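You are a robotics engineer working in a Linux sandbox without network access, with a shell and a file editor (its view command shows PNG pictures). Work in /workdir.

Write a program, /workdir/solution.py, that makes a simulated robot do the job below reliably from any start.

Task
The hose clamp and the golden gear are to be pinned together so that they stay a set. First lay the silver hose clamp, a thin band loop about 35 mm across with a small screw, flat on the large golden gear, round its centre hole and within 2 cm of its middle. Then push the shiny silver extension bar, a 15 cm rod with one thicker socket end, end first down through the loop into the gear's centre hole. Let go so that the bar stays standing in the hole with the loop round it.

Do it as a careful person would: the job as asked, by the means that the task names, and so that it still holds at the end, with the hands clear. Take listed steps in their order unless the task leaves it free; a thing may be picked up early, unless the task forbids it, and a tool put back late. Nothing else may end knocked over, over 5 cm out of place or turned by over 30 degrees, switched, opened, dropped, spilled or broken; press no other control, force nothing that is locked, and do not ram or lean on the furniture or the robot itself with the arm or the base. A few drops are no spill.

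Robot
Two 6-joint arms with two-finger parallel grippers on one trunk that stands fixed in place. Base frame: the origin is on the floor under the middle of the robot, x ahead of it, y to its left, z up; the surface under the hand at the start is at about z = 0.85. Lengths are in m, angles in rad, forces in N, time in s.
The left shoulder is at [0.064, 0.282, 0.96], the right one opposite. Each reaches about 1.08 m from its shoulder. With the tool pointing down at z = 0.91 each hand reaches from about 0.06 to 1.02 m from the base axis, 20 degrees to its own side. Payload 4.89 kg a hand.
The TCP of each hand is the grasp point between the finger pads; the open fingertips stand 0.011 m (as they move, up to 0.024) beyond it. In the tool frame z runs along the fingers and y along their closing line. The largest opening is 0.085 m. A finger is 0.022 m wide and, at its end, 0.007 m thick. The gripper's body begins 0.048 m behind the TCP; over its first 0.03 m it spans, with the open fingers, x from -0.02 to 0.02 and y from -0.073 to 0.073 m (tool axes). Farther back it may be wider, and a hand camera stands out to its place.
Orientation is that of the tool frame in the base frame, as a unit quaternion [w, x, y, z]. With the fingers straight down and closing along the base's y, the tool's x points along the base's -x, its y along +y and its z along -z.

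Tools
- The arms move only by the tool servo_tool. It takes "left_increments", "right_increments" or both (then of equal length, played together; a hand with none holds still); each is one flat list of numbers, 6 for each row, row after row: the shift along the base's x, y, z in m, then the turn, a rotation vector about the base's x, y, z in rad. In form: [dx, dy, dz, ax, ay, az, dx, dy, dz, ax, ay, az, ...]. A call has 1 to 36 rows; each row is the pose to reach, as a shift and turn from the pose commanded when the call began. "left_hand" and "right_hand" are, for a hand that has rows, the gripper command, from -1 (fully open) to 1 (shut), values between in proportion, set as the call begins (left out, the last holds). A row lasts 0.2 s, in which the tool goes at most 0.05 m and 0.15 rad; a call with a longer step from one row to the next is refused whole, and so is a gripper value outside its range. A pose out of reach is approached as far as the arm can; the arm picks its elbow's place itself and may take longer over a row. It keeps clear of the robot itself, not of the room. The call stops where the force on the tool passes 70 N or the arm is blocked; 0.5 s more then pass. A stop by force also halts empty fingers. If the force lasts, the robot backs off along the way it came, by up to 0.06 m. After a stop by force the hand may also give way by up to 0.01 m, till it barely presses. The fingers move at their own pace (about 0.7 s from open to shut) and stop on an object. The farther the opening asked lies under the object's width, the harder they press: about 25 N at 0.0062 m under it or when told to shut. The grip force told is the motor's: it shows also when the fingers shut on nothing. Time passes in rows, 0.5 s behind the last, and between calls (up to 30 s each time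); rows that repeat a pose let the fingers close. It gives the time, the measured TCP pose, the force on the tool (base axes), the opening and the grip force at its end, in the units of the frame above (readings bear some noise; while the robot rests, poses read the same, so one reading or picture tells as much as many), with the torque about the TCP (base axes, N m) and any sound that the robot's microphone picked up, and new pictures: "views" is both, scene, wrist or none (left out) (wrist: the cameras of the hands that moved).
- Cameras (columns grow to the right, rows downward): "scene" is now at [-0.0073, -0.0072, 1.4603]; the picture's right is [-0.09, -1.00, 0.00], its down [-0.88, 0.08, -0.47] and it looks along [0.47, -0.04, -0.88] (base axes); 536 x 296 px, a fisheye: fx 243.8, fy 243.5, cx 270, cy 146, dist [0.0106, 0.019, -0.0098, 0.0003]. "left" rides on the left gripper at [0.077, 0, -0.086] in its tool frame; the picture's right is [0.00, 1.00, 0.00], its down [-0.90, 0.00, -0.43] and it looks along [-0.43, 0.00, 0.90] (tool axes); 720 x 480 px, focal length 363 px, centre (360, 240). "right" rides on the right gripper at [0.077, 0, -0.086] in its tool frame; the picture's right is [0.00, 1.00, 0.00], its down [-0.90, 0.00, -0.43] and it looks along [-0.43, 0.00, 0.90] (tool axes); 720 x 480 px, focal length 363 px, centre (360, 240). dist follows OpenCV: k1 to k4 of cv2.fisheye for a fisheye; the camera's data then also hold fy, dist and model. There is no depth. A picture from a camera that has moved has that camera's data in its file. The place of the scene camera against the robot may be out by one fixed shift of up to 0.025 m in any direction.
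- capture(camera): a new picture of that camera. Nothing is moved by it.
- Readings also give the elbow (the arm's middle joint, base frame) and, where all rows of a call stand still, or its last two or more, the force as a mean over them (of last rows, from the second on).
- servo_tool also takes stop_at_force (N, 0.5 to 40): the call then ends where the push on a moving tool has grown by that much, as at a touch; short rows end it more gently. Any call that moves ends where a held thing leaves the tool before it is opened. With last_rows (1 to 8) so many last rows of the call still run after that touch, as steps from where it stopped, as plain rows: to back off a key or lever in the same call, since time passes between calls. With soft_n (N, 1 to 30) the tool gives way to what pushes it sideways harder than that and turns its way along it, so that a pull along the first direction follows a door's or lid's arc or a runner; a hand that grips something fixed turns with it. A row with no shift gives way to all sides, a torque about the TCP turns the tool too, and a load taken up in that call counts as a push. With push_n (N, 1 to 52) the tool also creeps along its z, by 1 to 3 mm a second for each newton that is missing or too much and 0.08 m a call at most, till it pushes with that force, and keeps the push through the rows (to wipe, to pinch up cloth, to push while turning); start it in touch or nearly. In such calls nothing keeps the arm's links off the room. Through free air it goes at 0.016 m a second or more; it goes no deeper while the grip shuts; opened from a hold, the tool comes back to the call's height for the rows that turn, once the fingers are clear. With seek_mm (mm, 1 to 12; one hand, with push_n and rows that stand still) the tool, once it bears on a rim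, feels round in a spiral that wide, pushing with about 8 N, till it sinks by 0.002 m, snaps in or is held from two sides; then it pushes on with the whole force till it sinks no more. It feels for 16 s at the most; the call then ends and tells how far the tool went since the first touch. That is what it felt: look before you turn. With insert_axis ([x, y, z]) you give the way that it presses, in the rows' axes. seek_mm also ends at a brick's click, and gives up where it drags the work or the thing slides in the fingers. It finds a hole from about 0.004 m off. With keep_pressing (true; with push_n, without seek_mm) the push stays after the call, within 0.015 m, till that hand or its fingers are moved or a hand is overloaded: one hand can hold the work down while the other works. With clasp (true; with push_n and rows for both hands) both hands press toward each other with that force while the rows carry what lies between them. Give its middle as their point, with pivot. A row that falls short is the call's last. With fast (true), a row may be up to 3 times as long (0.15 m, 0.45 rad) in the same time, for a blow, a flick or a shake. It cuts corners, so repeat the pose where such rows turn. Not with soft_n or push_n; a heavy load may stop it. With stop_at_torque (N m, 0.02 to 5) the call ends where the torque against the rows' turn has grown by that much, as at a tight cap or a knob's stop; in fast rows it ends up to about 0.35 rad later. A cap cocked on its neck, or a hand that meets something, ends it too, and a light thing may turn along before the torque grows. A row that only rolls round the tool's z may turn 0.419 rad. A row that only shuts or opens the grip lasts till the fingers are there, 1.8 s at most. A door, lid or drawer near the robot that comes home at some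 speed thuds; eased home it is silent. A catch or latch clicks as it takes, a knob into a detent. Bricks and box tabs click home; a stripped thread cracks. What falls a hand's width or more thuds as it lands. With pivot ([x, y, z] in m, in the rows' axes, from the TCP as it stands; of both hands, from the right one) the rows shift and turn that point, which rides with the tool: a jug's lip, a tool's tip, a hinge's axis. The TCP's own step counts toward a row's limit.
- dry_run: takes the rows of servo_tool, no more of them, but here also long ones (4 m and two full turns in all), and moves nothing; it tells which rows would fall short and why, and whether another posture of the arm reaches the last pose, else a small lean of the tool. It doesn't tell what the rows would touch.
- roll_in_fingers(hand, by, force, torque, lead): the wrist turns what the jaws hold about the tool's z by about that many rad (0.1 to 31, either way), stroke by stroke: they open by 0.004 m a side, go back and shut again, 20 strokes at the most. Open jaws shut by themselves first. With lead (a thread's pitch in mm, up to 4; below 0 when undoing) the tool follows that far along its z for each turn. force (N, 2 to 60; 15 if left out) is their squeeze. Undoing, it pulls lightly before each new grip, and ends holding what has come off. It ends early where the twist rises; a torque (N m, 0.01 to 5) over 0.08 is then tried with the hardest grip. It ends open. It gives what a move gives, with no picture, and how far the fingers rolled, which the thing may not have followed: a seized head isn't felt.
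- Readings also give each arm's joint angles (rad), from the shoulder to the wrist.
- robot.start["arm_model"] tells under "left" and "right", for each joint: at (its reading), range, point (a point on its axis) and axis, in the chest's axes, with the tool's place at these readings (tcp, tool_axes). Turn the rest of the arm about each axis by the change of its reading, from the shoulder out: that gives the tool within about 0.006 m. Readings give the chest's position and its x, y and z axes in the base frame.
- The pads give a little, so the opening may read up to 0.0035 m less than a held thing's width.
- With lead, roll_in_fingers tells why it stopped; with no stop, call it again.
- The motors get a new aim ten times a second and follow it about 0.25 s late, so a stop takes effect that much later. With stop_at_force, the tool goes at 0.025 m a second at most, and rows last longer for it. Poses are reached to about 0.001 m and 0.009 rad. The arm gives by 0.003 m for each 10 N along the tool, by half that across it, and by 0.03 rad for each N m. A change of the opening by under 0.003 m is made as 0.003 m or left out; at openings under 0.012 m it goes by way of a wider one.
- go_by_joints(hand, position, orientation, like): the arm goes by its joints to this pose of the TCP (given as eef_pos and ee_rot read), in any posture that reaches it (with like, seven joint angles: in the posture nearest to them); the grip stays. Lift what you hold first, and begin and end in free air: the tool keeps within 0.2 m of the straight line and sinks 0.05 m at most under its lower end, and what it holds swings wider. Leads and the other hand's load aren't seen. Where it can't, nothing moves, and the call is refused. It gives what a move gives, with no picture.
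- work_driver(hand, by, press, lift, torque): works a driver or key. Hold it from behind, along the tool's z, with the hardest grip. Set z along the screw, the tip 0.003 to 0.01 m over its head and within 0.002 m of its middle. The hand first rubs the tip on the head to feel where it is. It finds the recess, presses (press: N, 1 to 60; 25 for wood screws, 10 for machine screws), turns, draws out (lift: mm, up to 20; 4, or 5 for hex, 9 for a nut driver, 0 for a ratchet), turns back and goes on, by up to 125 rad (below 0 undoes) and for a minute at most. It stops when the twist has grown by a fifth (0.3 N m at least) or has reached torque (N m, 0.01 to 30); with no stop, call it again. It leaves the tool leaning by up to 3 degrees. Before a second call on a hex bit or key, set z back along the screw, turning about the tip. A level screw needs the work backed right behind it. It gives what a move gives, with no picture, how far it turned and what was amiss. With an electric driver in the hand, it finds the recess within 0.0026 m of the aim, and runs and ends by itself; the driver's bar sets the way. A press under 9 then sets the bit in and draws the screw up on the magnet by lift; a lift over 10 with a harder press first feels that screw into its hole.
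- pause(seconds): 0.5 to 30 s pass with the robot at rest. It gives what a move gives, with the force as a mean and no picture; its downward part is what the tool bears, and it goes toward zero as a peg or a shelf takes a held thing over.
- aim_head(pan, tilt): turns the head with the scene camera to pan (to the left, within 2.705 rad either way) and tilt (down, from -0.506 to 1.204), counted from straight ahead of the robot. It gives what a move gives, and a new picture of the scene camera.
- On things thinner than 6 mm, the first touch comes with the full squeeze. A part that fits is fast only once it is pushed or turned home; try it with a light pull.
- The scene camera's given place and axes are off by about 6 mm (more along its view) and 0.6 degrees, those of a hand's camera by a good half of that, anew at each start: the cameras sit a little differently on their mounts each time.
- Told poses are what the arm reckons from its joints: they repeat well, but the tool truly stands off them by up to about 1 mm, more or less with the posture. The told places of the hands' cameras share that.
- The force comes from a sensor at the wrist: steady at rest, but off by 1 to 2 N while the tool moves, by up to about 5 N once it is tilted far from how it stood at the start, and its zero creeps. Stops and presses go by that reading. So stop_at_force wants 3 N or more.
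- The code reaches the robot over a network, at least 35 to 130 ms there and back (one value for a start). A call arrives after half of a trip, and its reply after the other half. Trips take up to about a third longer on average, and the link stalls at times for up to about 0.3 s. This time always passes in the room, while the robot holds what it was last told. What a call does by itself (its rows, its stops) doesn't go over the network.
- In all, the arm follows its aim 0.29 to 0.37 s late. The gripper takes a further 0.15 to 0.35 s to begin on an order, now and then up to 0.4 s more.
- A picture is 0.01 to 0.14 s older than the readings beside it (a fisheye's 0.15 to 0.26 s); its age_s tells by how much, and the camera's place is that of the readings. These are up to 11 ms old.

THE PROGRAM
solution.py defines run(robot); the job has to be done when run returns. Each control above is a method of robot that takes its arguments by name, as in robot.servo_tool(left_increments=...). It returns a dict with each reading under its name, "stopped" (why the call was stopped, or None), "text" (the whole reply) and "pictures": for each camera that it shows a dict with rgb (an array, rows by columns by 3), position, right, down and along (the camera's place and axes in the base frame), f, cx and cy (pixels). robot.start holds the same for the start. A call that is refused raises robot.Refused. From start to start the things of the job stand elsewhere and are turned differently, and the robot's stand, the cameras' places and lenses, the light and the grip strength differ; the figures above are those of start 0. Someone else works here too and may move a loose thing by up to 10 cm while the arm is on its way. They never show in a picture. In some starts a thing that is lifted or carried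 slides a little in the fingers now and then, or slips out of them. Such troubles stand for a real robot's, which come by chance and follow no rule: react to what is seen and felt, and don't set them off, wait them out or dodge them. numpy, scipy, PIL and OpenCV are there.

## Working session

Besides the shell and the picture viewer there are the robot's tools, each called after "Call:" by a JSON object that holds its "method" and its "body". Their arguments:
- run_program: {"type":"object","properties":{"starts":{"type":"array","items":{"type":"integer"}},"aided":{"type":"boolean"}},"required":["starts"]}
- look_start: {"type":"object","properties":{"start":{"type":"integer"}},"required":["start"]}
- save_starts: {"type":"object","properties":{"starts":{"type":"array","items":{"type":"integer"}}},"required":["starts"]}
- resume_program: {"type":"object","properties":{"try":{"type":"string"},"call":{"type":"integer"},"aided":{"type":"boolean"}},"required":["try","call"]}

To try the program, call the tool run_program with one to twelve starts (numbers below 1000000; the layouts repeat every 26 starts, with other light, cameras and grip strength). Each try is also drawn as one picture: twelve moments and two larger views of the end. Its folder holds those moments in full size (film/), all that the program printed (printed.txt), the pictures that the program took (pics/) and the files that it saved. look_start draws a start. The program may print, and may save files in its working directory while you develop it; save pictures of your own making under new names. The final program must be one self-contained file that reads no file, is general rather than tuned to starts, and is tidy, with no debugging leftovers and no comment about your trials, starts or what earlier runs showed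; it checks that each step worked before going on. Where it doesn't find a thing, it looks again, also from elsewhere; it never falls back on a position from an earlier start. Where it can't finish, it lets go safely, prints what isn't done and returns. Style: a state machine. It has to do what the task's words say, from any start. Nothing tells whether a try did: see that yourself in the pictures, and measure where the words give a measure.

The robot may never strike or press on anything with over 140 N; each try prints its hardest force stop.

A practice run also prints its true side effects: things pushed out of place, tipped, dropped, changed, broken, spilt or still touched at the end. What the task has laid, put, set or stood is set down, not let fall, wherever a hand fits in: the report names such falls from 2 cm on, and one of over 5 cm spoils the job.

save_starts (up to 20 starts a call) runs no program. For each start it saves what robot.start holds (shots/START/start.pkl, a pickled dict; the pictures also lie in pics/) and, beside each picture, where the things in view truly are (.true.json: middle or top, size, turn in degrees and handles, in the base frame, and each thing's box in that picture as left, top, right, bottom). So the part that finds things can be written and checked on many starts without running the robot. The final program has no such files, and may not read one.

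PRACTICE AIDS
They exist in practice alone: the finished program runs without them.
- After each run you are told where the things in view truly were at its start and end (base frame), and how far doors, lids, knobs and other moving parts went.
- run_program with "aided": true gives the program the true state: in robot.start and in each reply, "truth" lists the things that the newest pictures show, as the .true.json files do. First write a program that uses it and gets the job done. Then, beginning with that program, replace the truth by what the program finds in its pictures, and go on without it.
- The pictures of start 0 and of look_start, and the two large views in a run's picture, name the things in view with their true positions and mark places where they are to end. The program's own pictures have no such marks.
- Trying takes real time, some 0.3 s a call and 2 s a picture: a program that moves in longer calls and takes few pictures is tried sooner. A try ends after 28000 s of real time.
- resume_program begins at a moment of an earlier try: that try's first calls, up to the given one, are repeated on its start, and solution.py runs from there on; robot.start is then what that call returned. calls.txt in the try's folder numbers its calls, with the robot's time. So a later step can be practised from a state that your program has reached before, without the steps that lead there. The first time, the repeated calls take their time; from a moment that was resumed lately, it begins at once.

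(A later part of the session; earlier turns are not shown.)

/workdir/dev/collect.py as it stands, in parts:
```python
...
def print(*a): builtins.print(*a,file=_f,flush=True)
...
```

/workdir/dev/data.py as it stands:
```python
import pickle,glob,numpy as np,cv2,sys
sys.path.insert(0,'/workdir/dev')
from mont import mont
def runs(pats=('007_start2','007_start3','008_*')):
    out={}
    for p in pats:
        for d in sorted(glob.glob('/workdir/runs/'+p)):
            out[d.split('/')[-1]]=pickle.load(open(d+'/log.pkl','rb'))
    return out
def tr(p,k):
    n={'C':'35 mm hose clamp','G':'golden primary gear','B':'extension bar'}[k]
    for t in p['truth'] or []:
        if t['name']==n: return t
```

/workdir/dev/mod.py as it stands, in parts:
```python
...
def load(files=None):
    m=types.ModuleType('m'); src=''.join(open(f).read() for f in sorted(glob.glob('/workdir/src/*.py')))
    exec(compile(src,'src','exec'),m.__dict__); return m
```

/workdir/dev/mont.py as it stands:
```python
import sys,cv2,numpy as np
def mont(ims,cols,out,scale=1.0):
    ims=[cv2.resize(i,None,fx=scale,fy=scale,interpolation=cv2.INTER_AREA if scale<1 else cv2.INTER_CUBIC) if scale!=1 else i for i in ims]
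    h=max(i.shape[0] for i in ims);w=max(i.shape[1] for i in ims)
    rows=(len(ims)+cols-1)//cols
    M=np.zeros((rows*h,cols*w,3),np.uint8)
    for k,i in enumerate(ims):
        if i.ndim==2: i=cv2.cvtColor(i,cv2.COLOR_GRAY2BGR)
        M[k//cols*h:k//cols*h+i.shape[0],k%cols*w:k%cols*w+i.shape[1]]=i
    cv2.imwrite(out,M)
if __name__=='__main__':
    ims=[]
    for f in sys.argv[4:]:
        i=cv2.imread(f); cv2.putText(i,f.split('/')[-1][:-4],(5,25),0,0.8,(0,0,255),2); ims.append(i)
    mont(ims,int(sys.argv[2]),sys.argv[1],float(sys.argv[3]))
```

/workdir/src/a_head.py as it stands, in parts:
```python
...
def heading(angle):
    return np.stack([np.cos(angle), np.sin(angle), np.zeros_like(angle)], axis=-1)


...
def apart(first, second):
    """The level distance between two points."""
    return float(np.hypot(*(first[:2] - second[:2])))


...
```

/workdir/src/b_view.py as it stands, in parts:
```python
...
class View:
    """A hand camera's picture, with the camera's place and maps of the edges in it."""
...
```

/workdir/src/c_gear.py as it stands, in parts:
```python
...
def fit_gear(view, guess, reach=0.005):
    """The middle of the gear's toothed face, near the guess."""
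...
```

View /tmp/a.png

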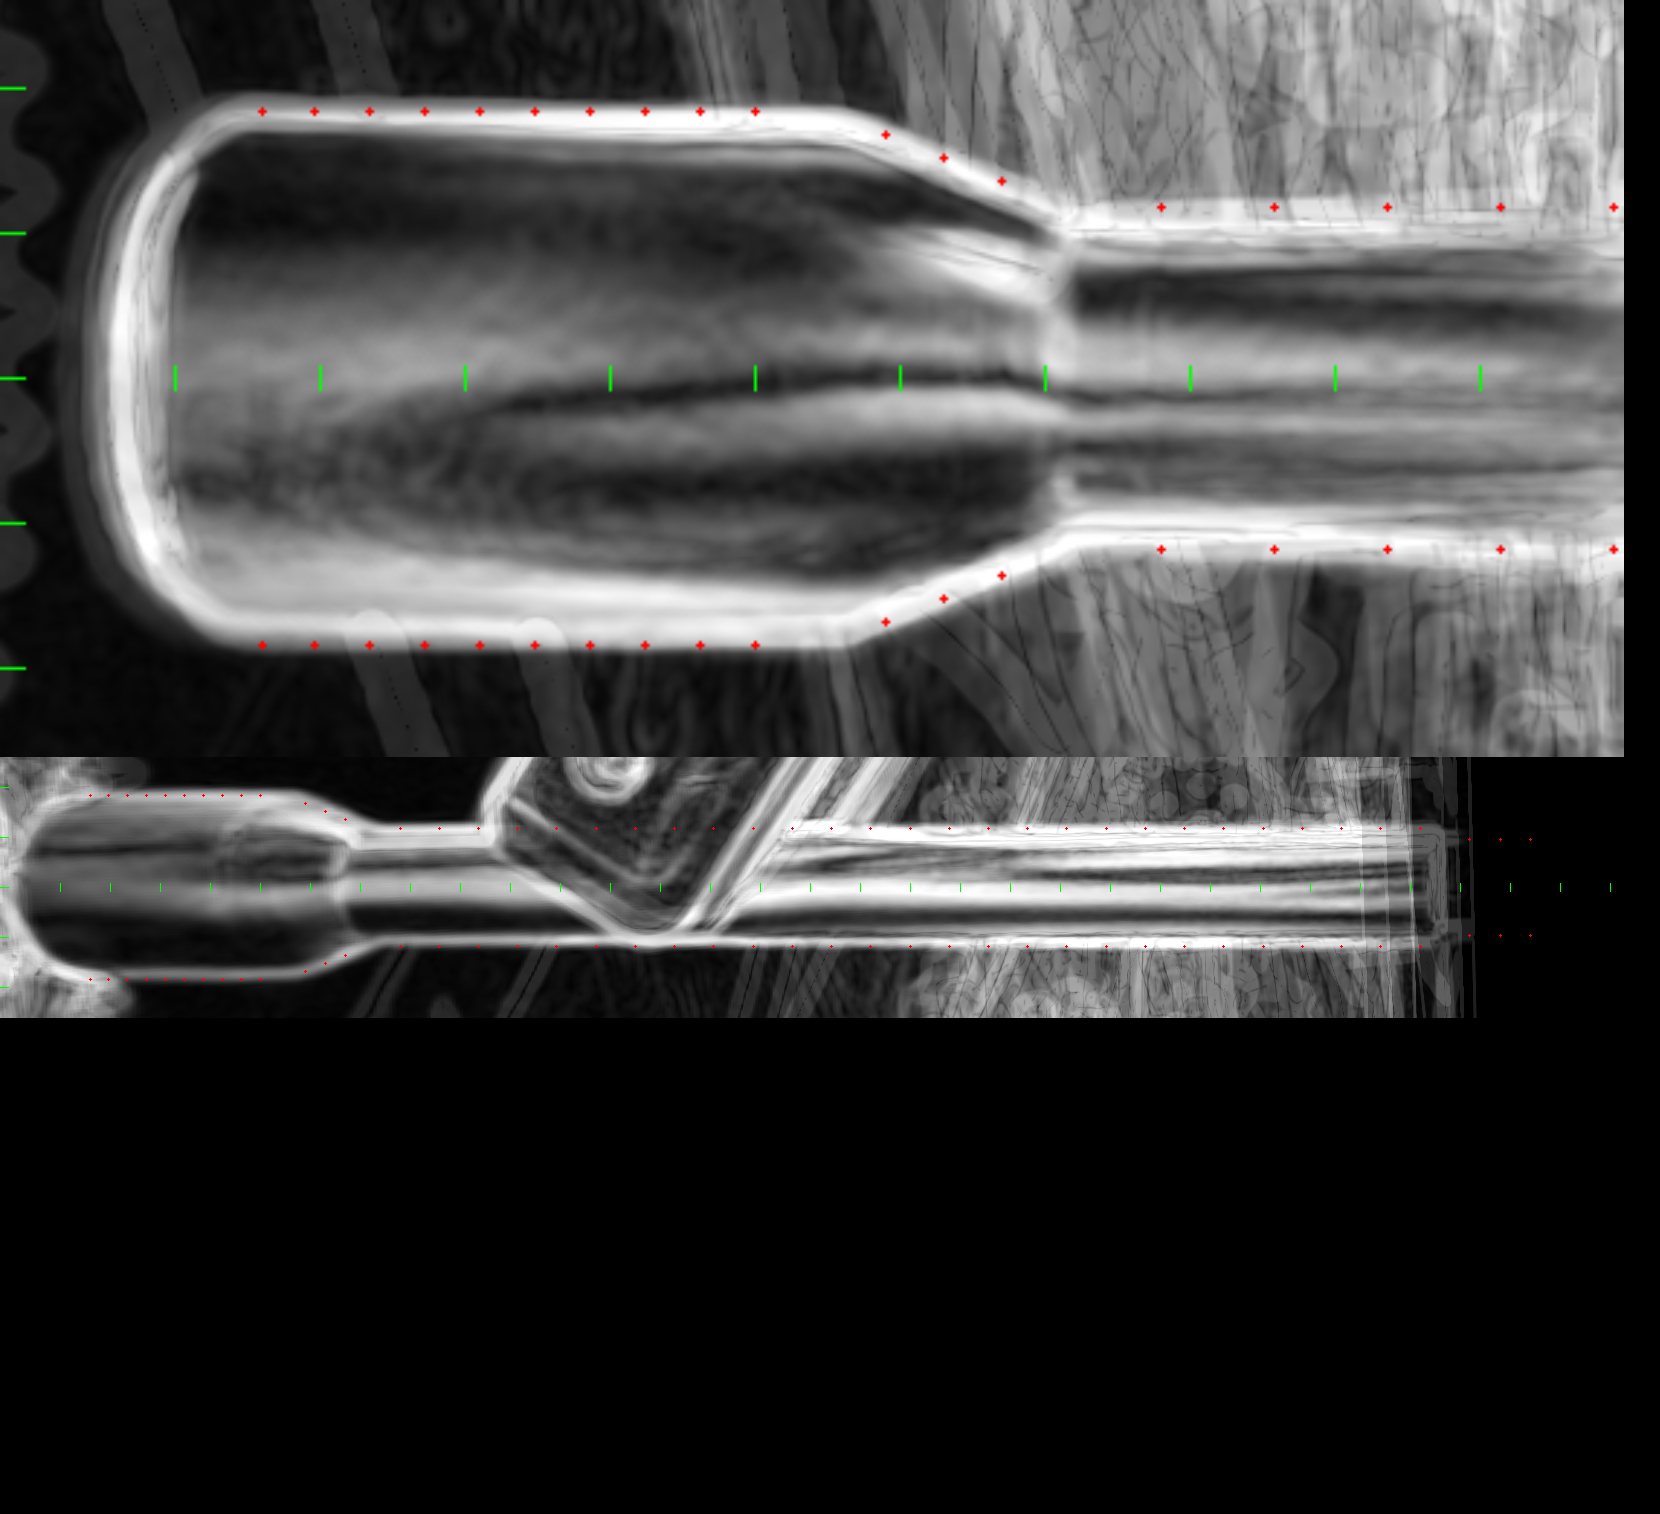

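```bash
cd /workdir && python - <<'E'
import json,numpy as np,pickle,sys
sys.path.insert(0,'dev')
from data import *; import mod; m=mod.load()
for k in range(26):
    T=json.load(open(f'shots/{k}/pics/000_scene.true.json')); p={'truth':T if isinstance(T,list) else T['things']}
    G,C,B=[np.array(tr(p,x)['centre']) for x in 'GCB']; b={'l':np.array([.06,.42,0]),'r':np.array([.06,-.42,0])}
    print(k,G[:2],C[:2],B[:2],tr(p,'B')['yaw'],{s:(round(m.apart(G,b[s]),2),round(m.apart(C,b[s]),2),round(m.apart(B,b[s]),2)) for s in b},'GB %.2f GC %.2f'%(m.apart(G,B),m.apart(G,C)))
rng=np.random.default_rng(0)
for n,L in list(runs().items())[:6]:
    G=np.r_[tr(L[2],'G')['centre'][:2],0.869]; s=n
    for p in L:
        if p['tag'] in('touch','bar18','side18','bar35'):
            v=m.View(p); g=m.fit_gear(v,G,0.01); s+=f" | {p['tag']} {g.score:.2f}:"+' '.join('%.2f'%m.fit_gear(v,g.place+d*m.heading(rng.uniform(0,6.3))).score for d in(0.015,0.03,0.05))
    print(s)
E
```

```text
0 [0.545 0.067] [ 0.568 -0.075] [0.656 0.009] -89.0 {'l': (0.6, 0.71, 0.72), 'r': (0.69, 0.61, 0.73)} GB 0.13 GC 0.14
1 [ 0.614 -0.081] [0.694 0.167] [ 0.595 -0.43 ] 119.0 {'l': (0.75, 0.68, 1.0), 'r': (0.65, 0.86, 0.54)} GB 0.35 GC 0.26
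2 [0.645 0.19 ] [0.754 0.026] [0.656 0.008] -123.0 {'l': (0.63, 0.8, 0.72), 'r': (0.85, 0.82, 0.73)} GB 0.18 GC 0.20
3 [ 0.607 -0.15 ] [0.793 0.178] [ 0.665 -0.047] -172.0 {'l': (0.79, 0.77, 0.76), 'r': (0.61, 0.95, 0.71)} GB 0.12 GC 0.38
4 [0.603 0.064] [0.654 0.294] [ 0.608 -0.195] 161.0 {'l': (0.65, 0.61, 0.82), 'r': (0.73, 0.93, 0.59)} GB 0.26 GC 0.24
5 [0.546 0.066] [0.678 0.34 ] [ 0.616 -0.144] -94.0 {'l': (0.6, 0.62, 0.79), 'r': (0.69, 0.98, 0.62)} GB 0.22 GC 0.30
6 [0.52  0.153] [0.692 0.282] [ 0.611 -0.135] -43.0 {'l': (0.53, 0.65, 0.78), 'r': (0.73, 0.94, 0.62)} GB 0.30 GC 0.21
7 [ 0.677 -0.033] [0.567 0.208] [ 0.668 -0.39 ] -144.0 {'l': (0.77, 0.55, 1.01), 'r': (0.73, 0.81, 0.61)} GB 0.36 GC 0.26
8 [ 0.598 -0.103] [0.673 0.268] [ 0.65  -0.287] 14.0 {'l': (0.75, 0.63, 0.92), 'r': (0.62, 0.92, 0.6)} GB 0.19 GC 0.38
9 [ 0.633 -0.174] [ 0.745 -0.018] [ 0.769 -0.139] 118.0 {'l': (0.83, 0.81, 0.9), 'r': (0.62, 0.79, 0.76)} GB 0.14 GC 0.19
10 [ 0.593 -0.023] [0.673 0.392] [ 0.536 -0.24 ] 56.0 {'l': (0.69, 0.61, 0.81), 'r': (0.66, 1.02, 0.51)} GB 0.22 GC 0.42
11 [0.583 0.192] [0.727 0.4  ] [ 0.644 -0.202] 118.0 {'l': (0.57, 0.67, 0.85), 'r': (0.81, 1.06, 0.62)} GB 0.40 GC 0.25
12 [ 0.711 -0.008] [0.601 0.188] [ 0.723 -0.288] 41.0 {'l': (0.78, 0.59, 0.97), 'r': (0.77, 0.81, 0.68)} GB 0.28 GC 0.22
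13 [ 0.505 -0.135] [ 0.486 -0.026] [ 0.602 -0.331] 82.0 {'l': (0.71, 0.62, 0.93), 'r': (0.53, 0.58, 0.55)} GB 0.22 GC 0.11
14 [ 0.595 -0.1  ] [0.524 0.331] [ 0.707 -0.293] -39.0 {'l': (0.75, 0.47, 0.96), 'r': (0.62, 0.88, 0.66)} GB 0.22 GC 0.44
15 [ 0.644 -0.01 ] [0.761 0.346] [ 0.771 -0.079] -64.0 {'l': (0.73, 0.7, 0.87), 'r': (0.71, 1.04, 0.79)} GB 0.14 GC 0.37
16 [ 0.682 -0.137] [0.641 0.104] [ 0.562 -0.185] 131.0 {'l': (0.83, 0.66, 0.79), 'r': (0.68, 0.78, 0.55)} GB 0.13 GC 0.24
17 [0.698 0.018] [0.633 0.295] [ 0.579 -0.167] -131.0 {'l': (0.75, 0.59, 0.78), 'r': (0.77, 0.92, 0.58)} GB 0.22 GC 0.28
18 [0.684 0.096] [0.485 0.132] [ 0.572 -0.271] -93.0 {'l': (0.7, 0.51, 0.86), 'r': (0.81, 0.7, 0.53)} GB 0.38 GC 0.20
19 [0.494 0.179] [0.477 0.045] [ 0.602 -0.339] 74.0 {'l': (0.5, 0.56, 0.93), 'r': (0.74, 0.62, 0.55)} GB 0.53 GC 0.14
20 [ 0.624 -0.048] [0.611 0.374] [ 0.722 -0.171] 14.0 {'l': (0.73, 0.55, 0.89), 'r': (0.68, 0.97, 0.71)} GB 0.16 GC 0.42
21 [ 0.609 -0.274] [0.54  0.026] [ 0.669 -0.173] 158.0 {'l': (0.88, 0.62, 0.85), 'r': (0.57, 0.66, 0.66)} GB 0.12 GC 0.31
22 [0.56  0.054] [0.529 0.307] [ 0.689 -0.147] -129.0 {'l': (0.62, 0.48, 0.85), 'r': (0.69, 0.87, 0.69)} GB 0.24 GC 0.25
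23 [0.545 0.106] [0.634 0.418] [ 0.626 -0.132] 54.0 {'l': (0.58, 0.57, 0.79), 'r': (0.72, 1.02, 0.64)} GB 0.25 GC 0.32
24 [0.534 0.006] [0.57  0.138] [ 0.551 -0.211] 128.0 {'l': (0.63, 0.58, 0.8), 'r': (0.64, 0.76, 0.53)} GB 0.22 GC 0.14
25 [ 0.651 -0.235] [0.702 0.193] [ 0.681 -0.457] -92.0 {'l': (0.88, 0.68, 1.07), 'r': (0.62, 0.89, 0.62)} GB 0.22 GC 0.43
007_start2 | touch 0.29:0.06 0.05 0.05 | bar35 0.42:0.09 0.07 0.06 | bar18 0.35:0.11 0.05 0.07 | side18 0.38:0.03 0.07 0.05
007_start3 | touch 0.25:0.08 0.06 0.08 | bar35 0.37:0.08 0.06 0.08 | bar18 0.31:0.07 0.06 0.04 | side18 0.34:0.07 0.04 0.05
008_start1 | touch 0.27:0.06 0.04 0.07 | bar35 0.42:0.07 0.08 0.07 | bar18 0.33:0.10 0.06 0.05 | side18 0.36:0.06 0.07 0.05
008_start11 | touch 0.27:0.06 0.05 0.07 | bar35 0.17:0.06 0.00 0.03 | bar18 0.33:0.09 0.06 0.06 | side18 0.28:0.12 0.05 0.05
008_start12 | touch 0.24:0.08 0.05 0.05 | bar35 0.42:0.08 0.08 0.08 | bar18 0.38:0.07 0.07 0.06 | side18 0.32:0.08 0.05 0.06
008_start13 | touch 0.27:0.06 0.05 0.06 | bar35 0.45:0.12 0.07 0.08 | bar18 0.36:0.09 0.06 0.06 | side18 0.37:0.07 0.05 0.04
```

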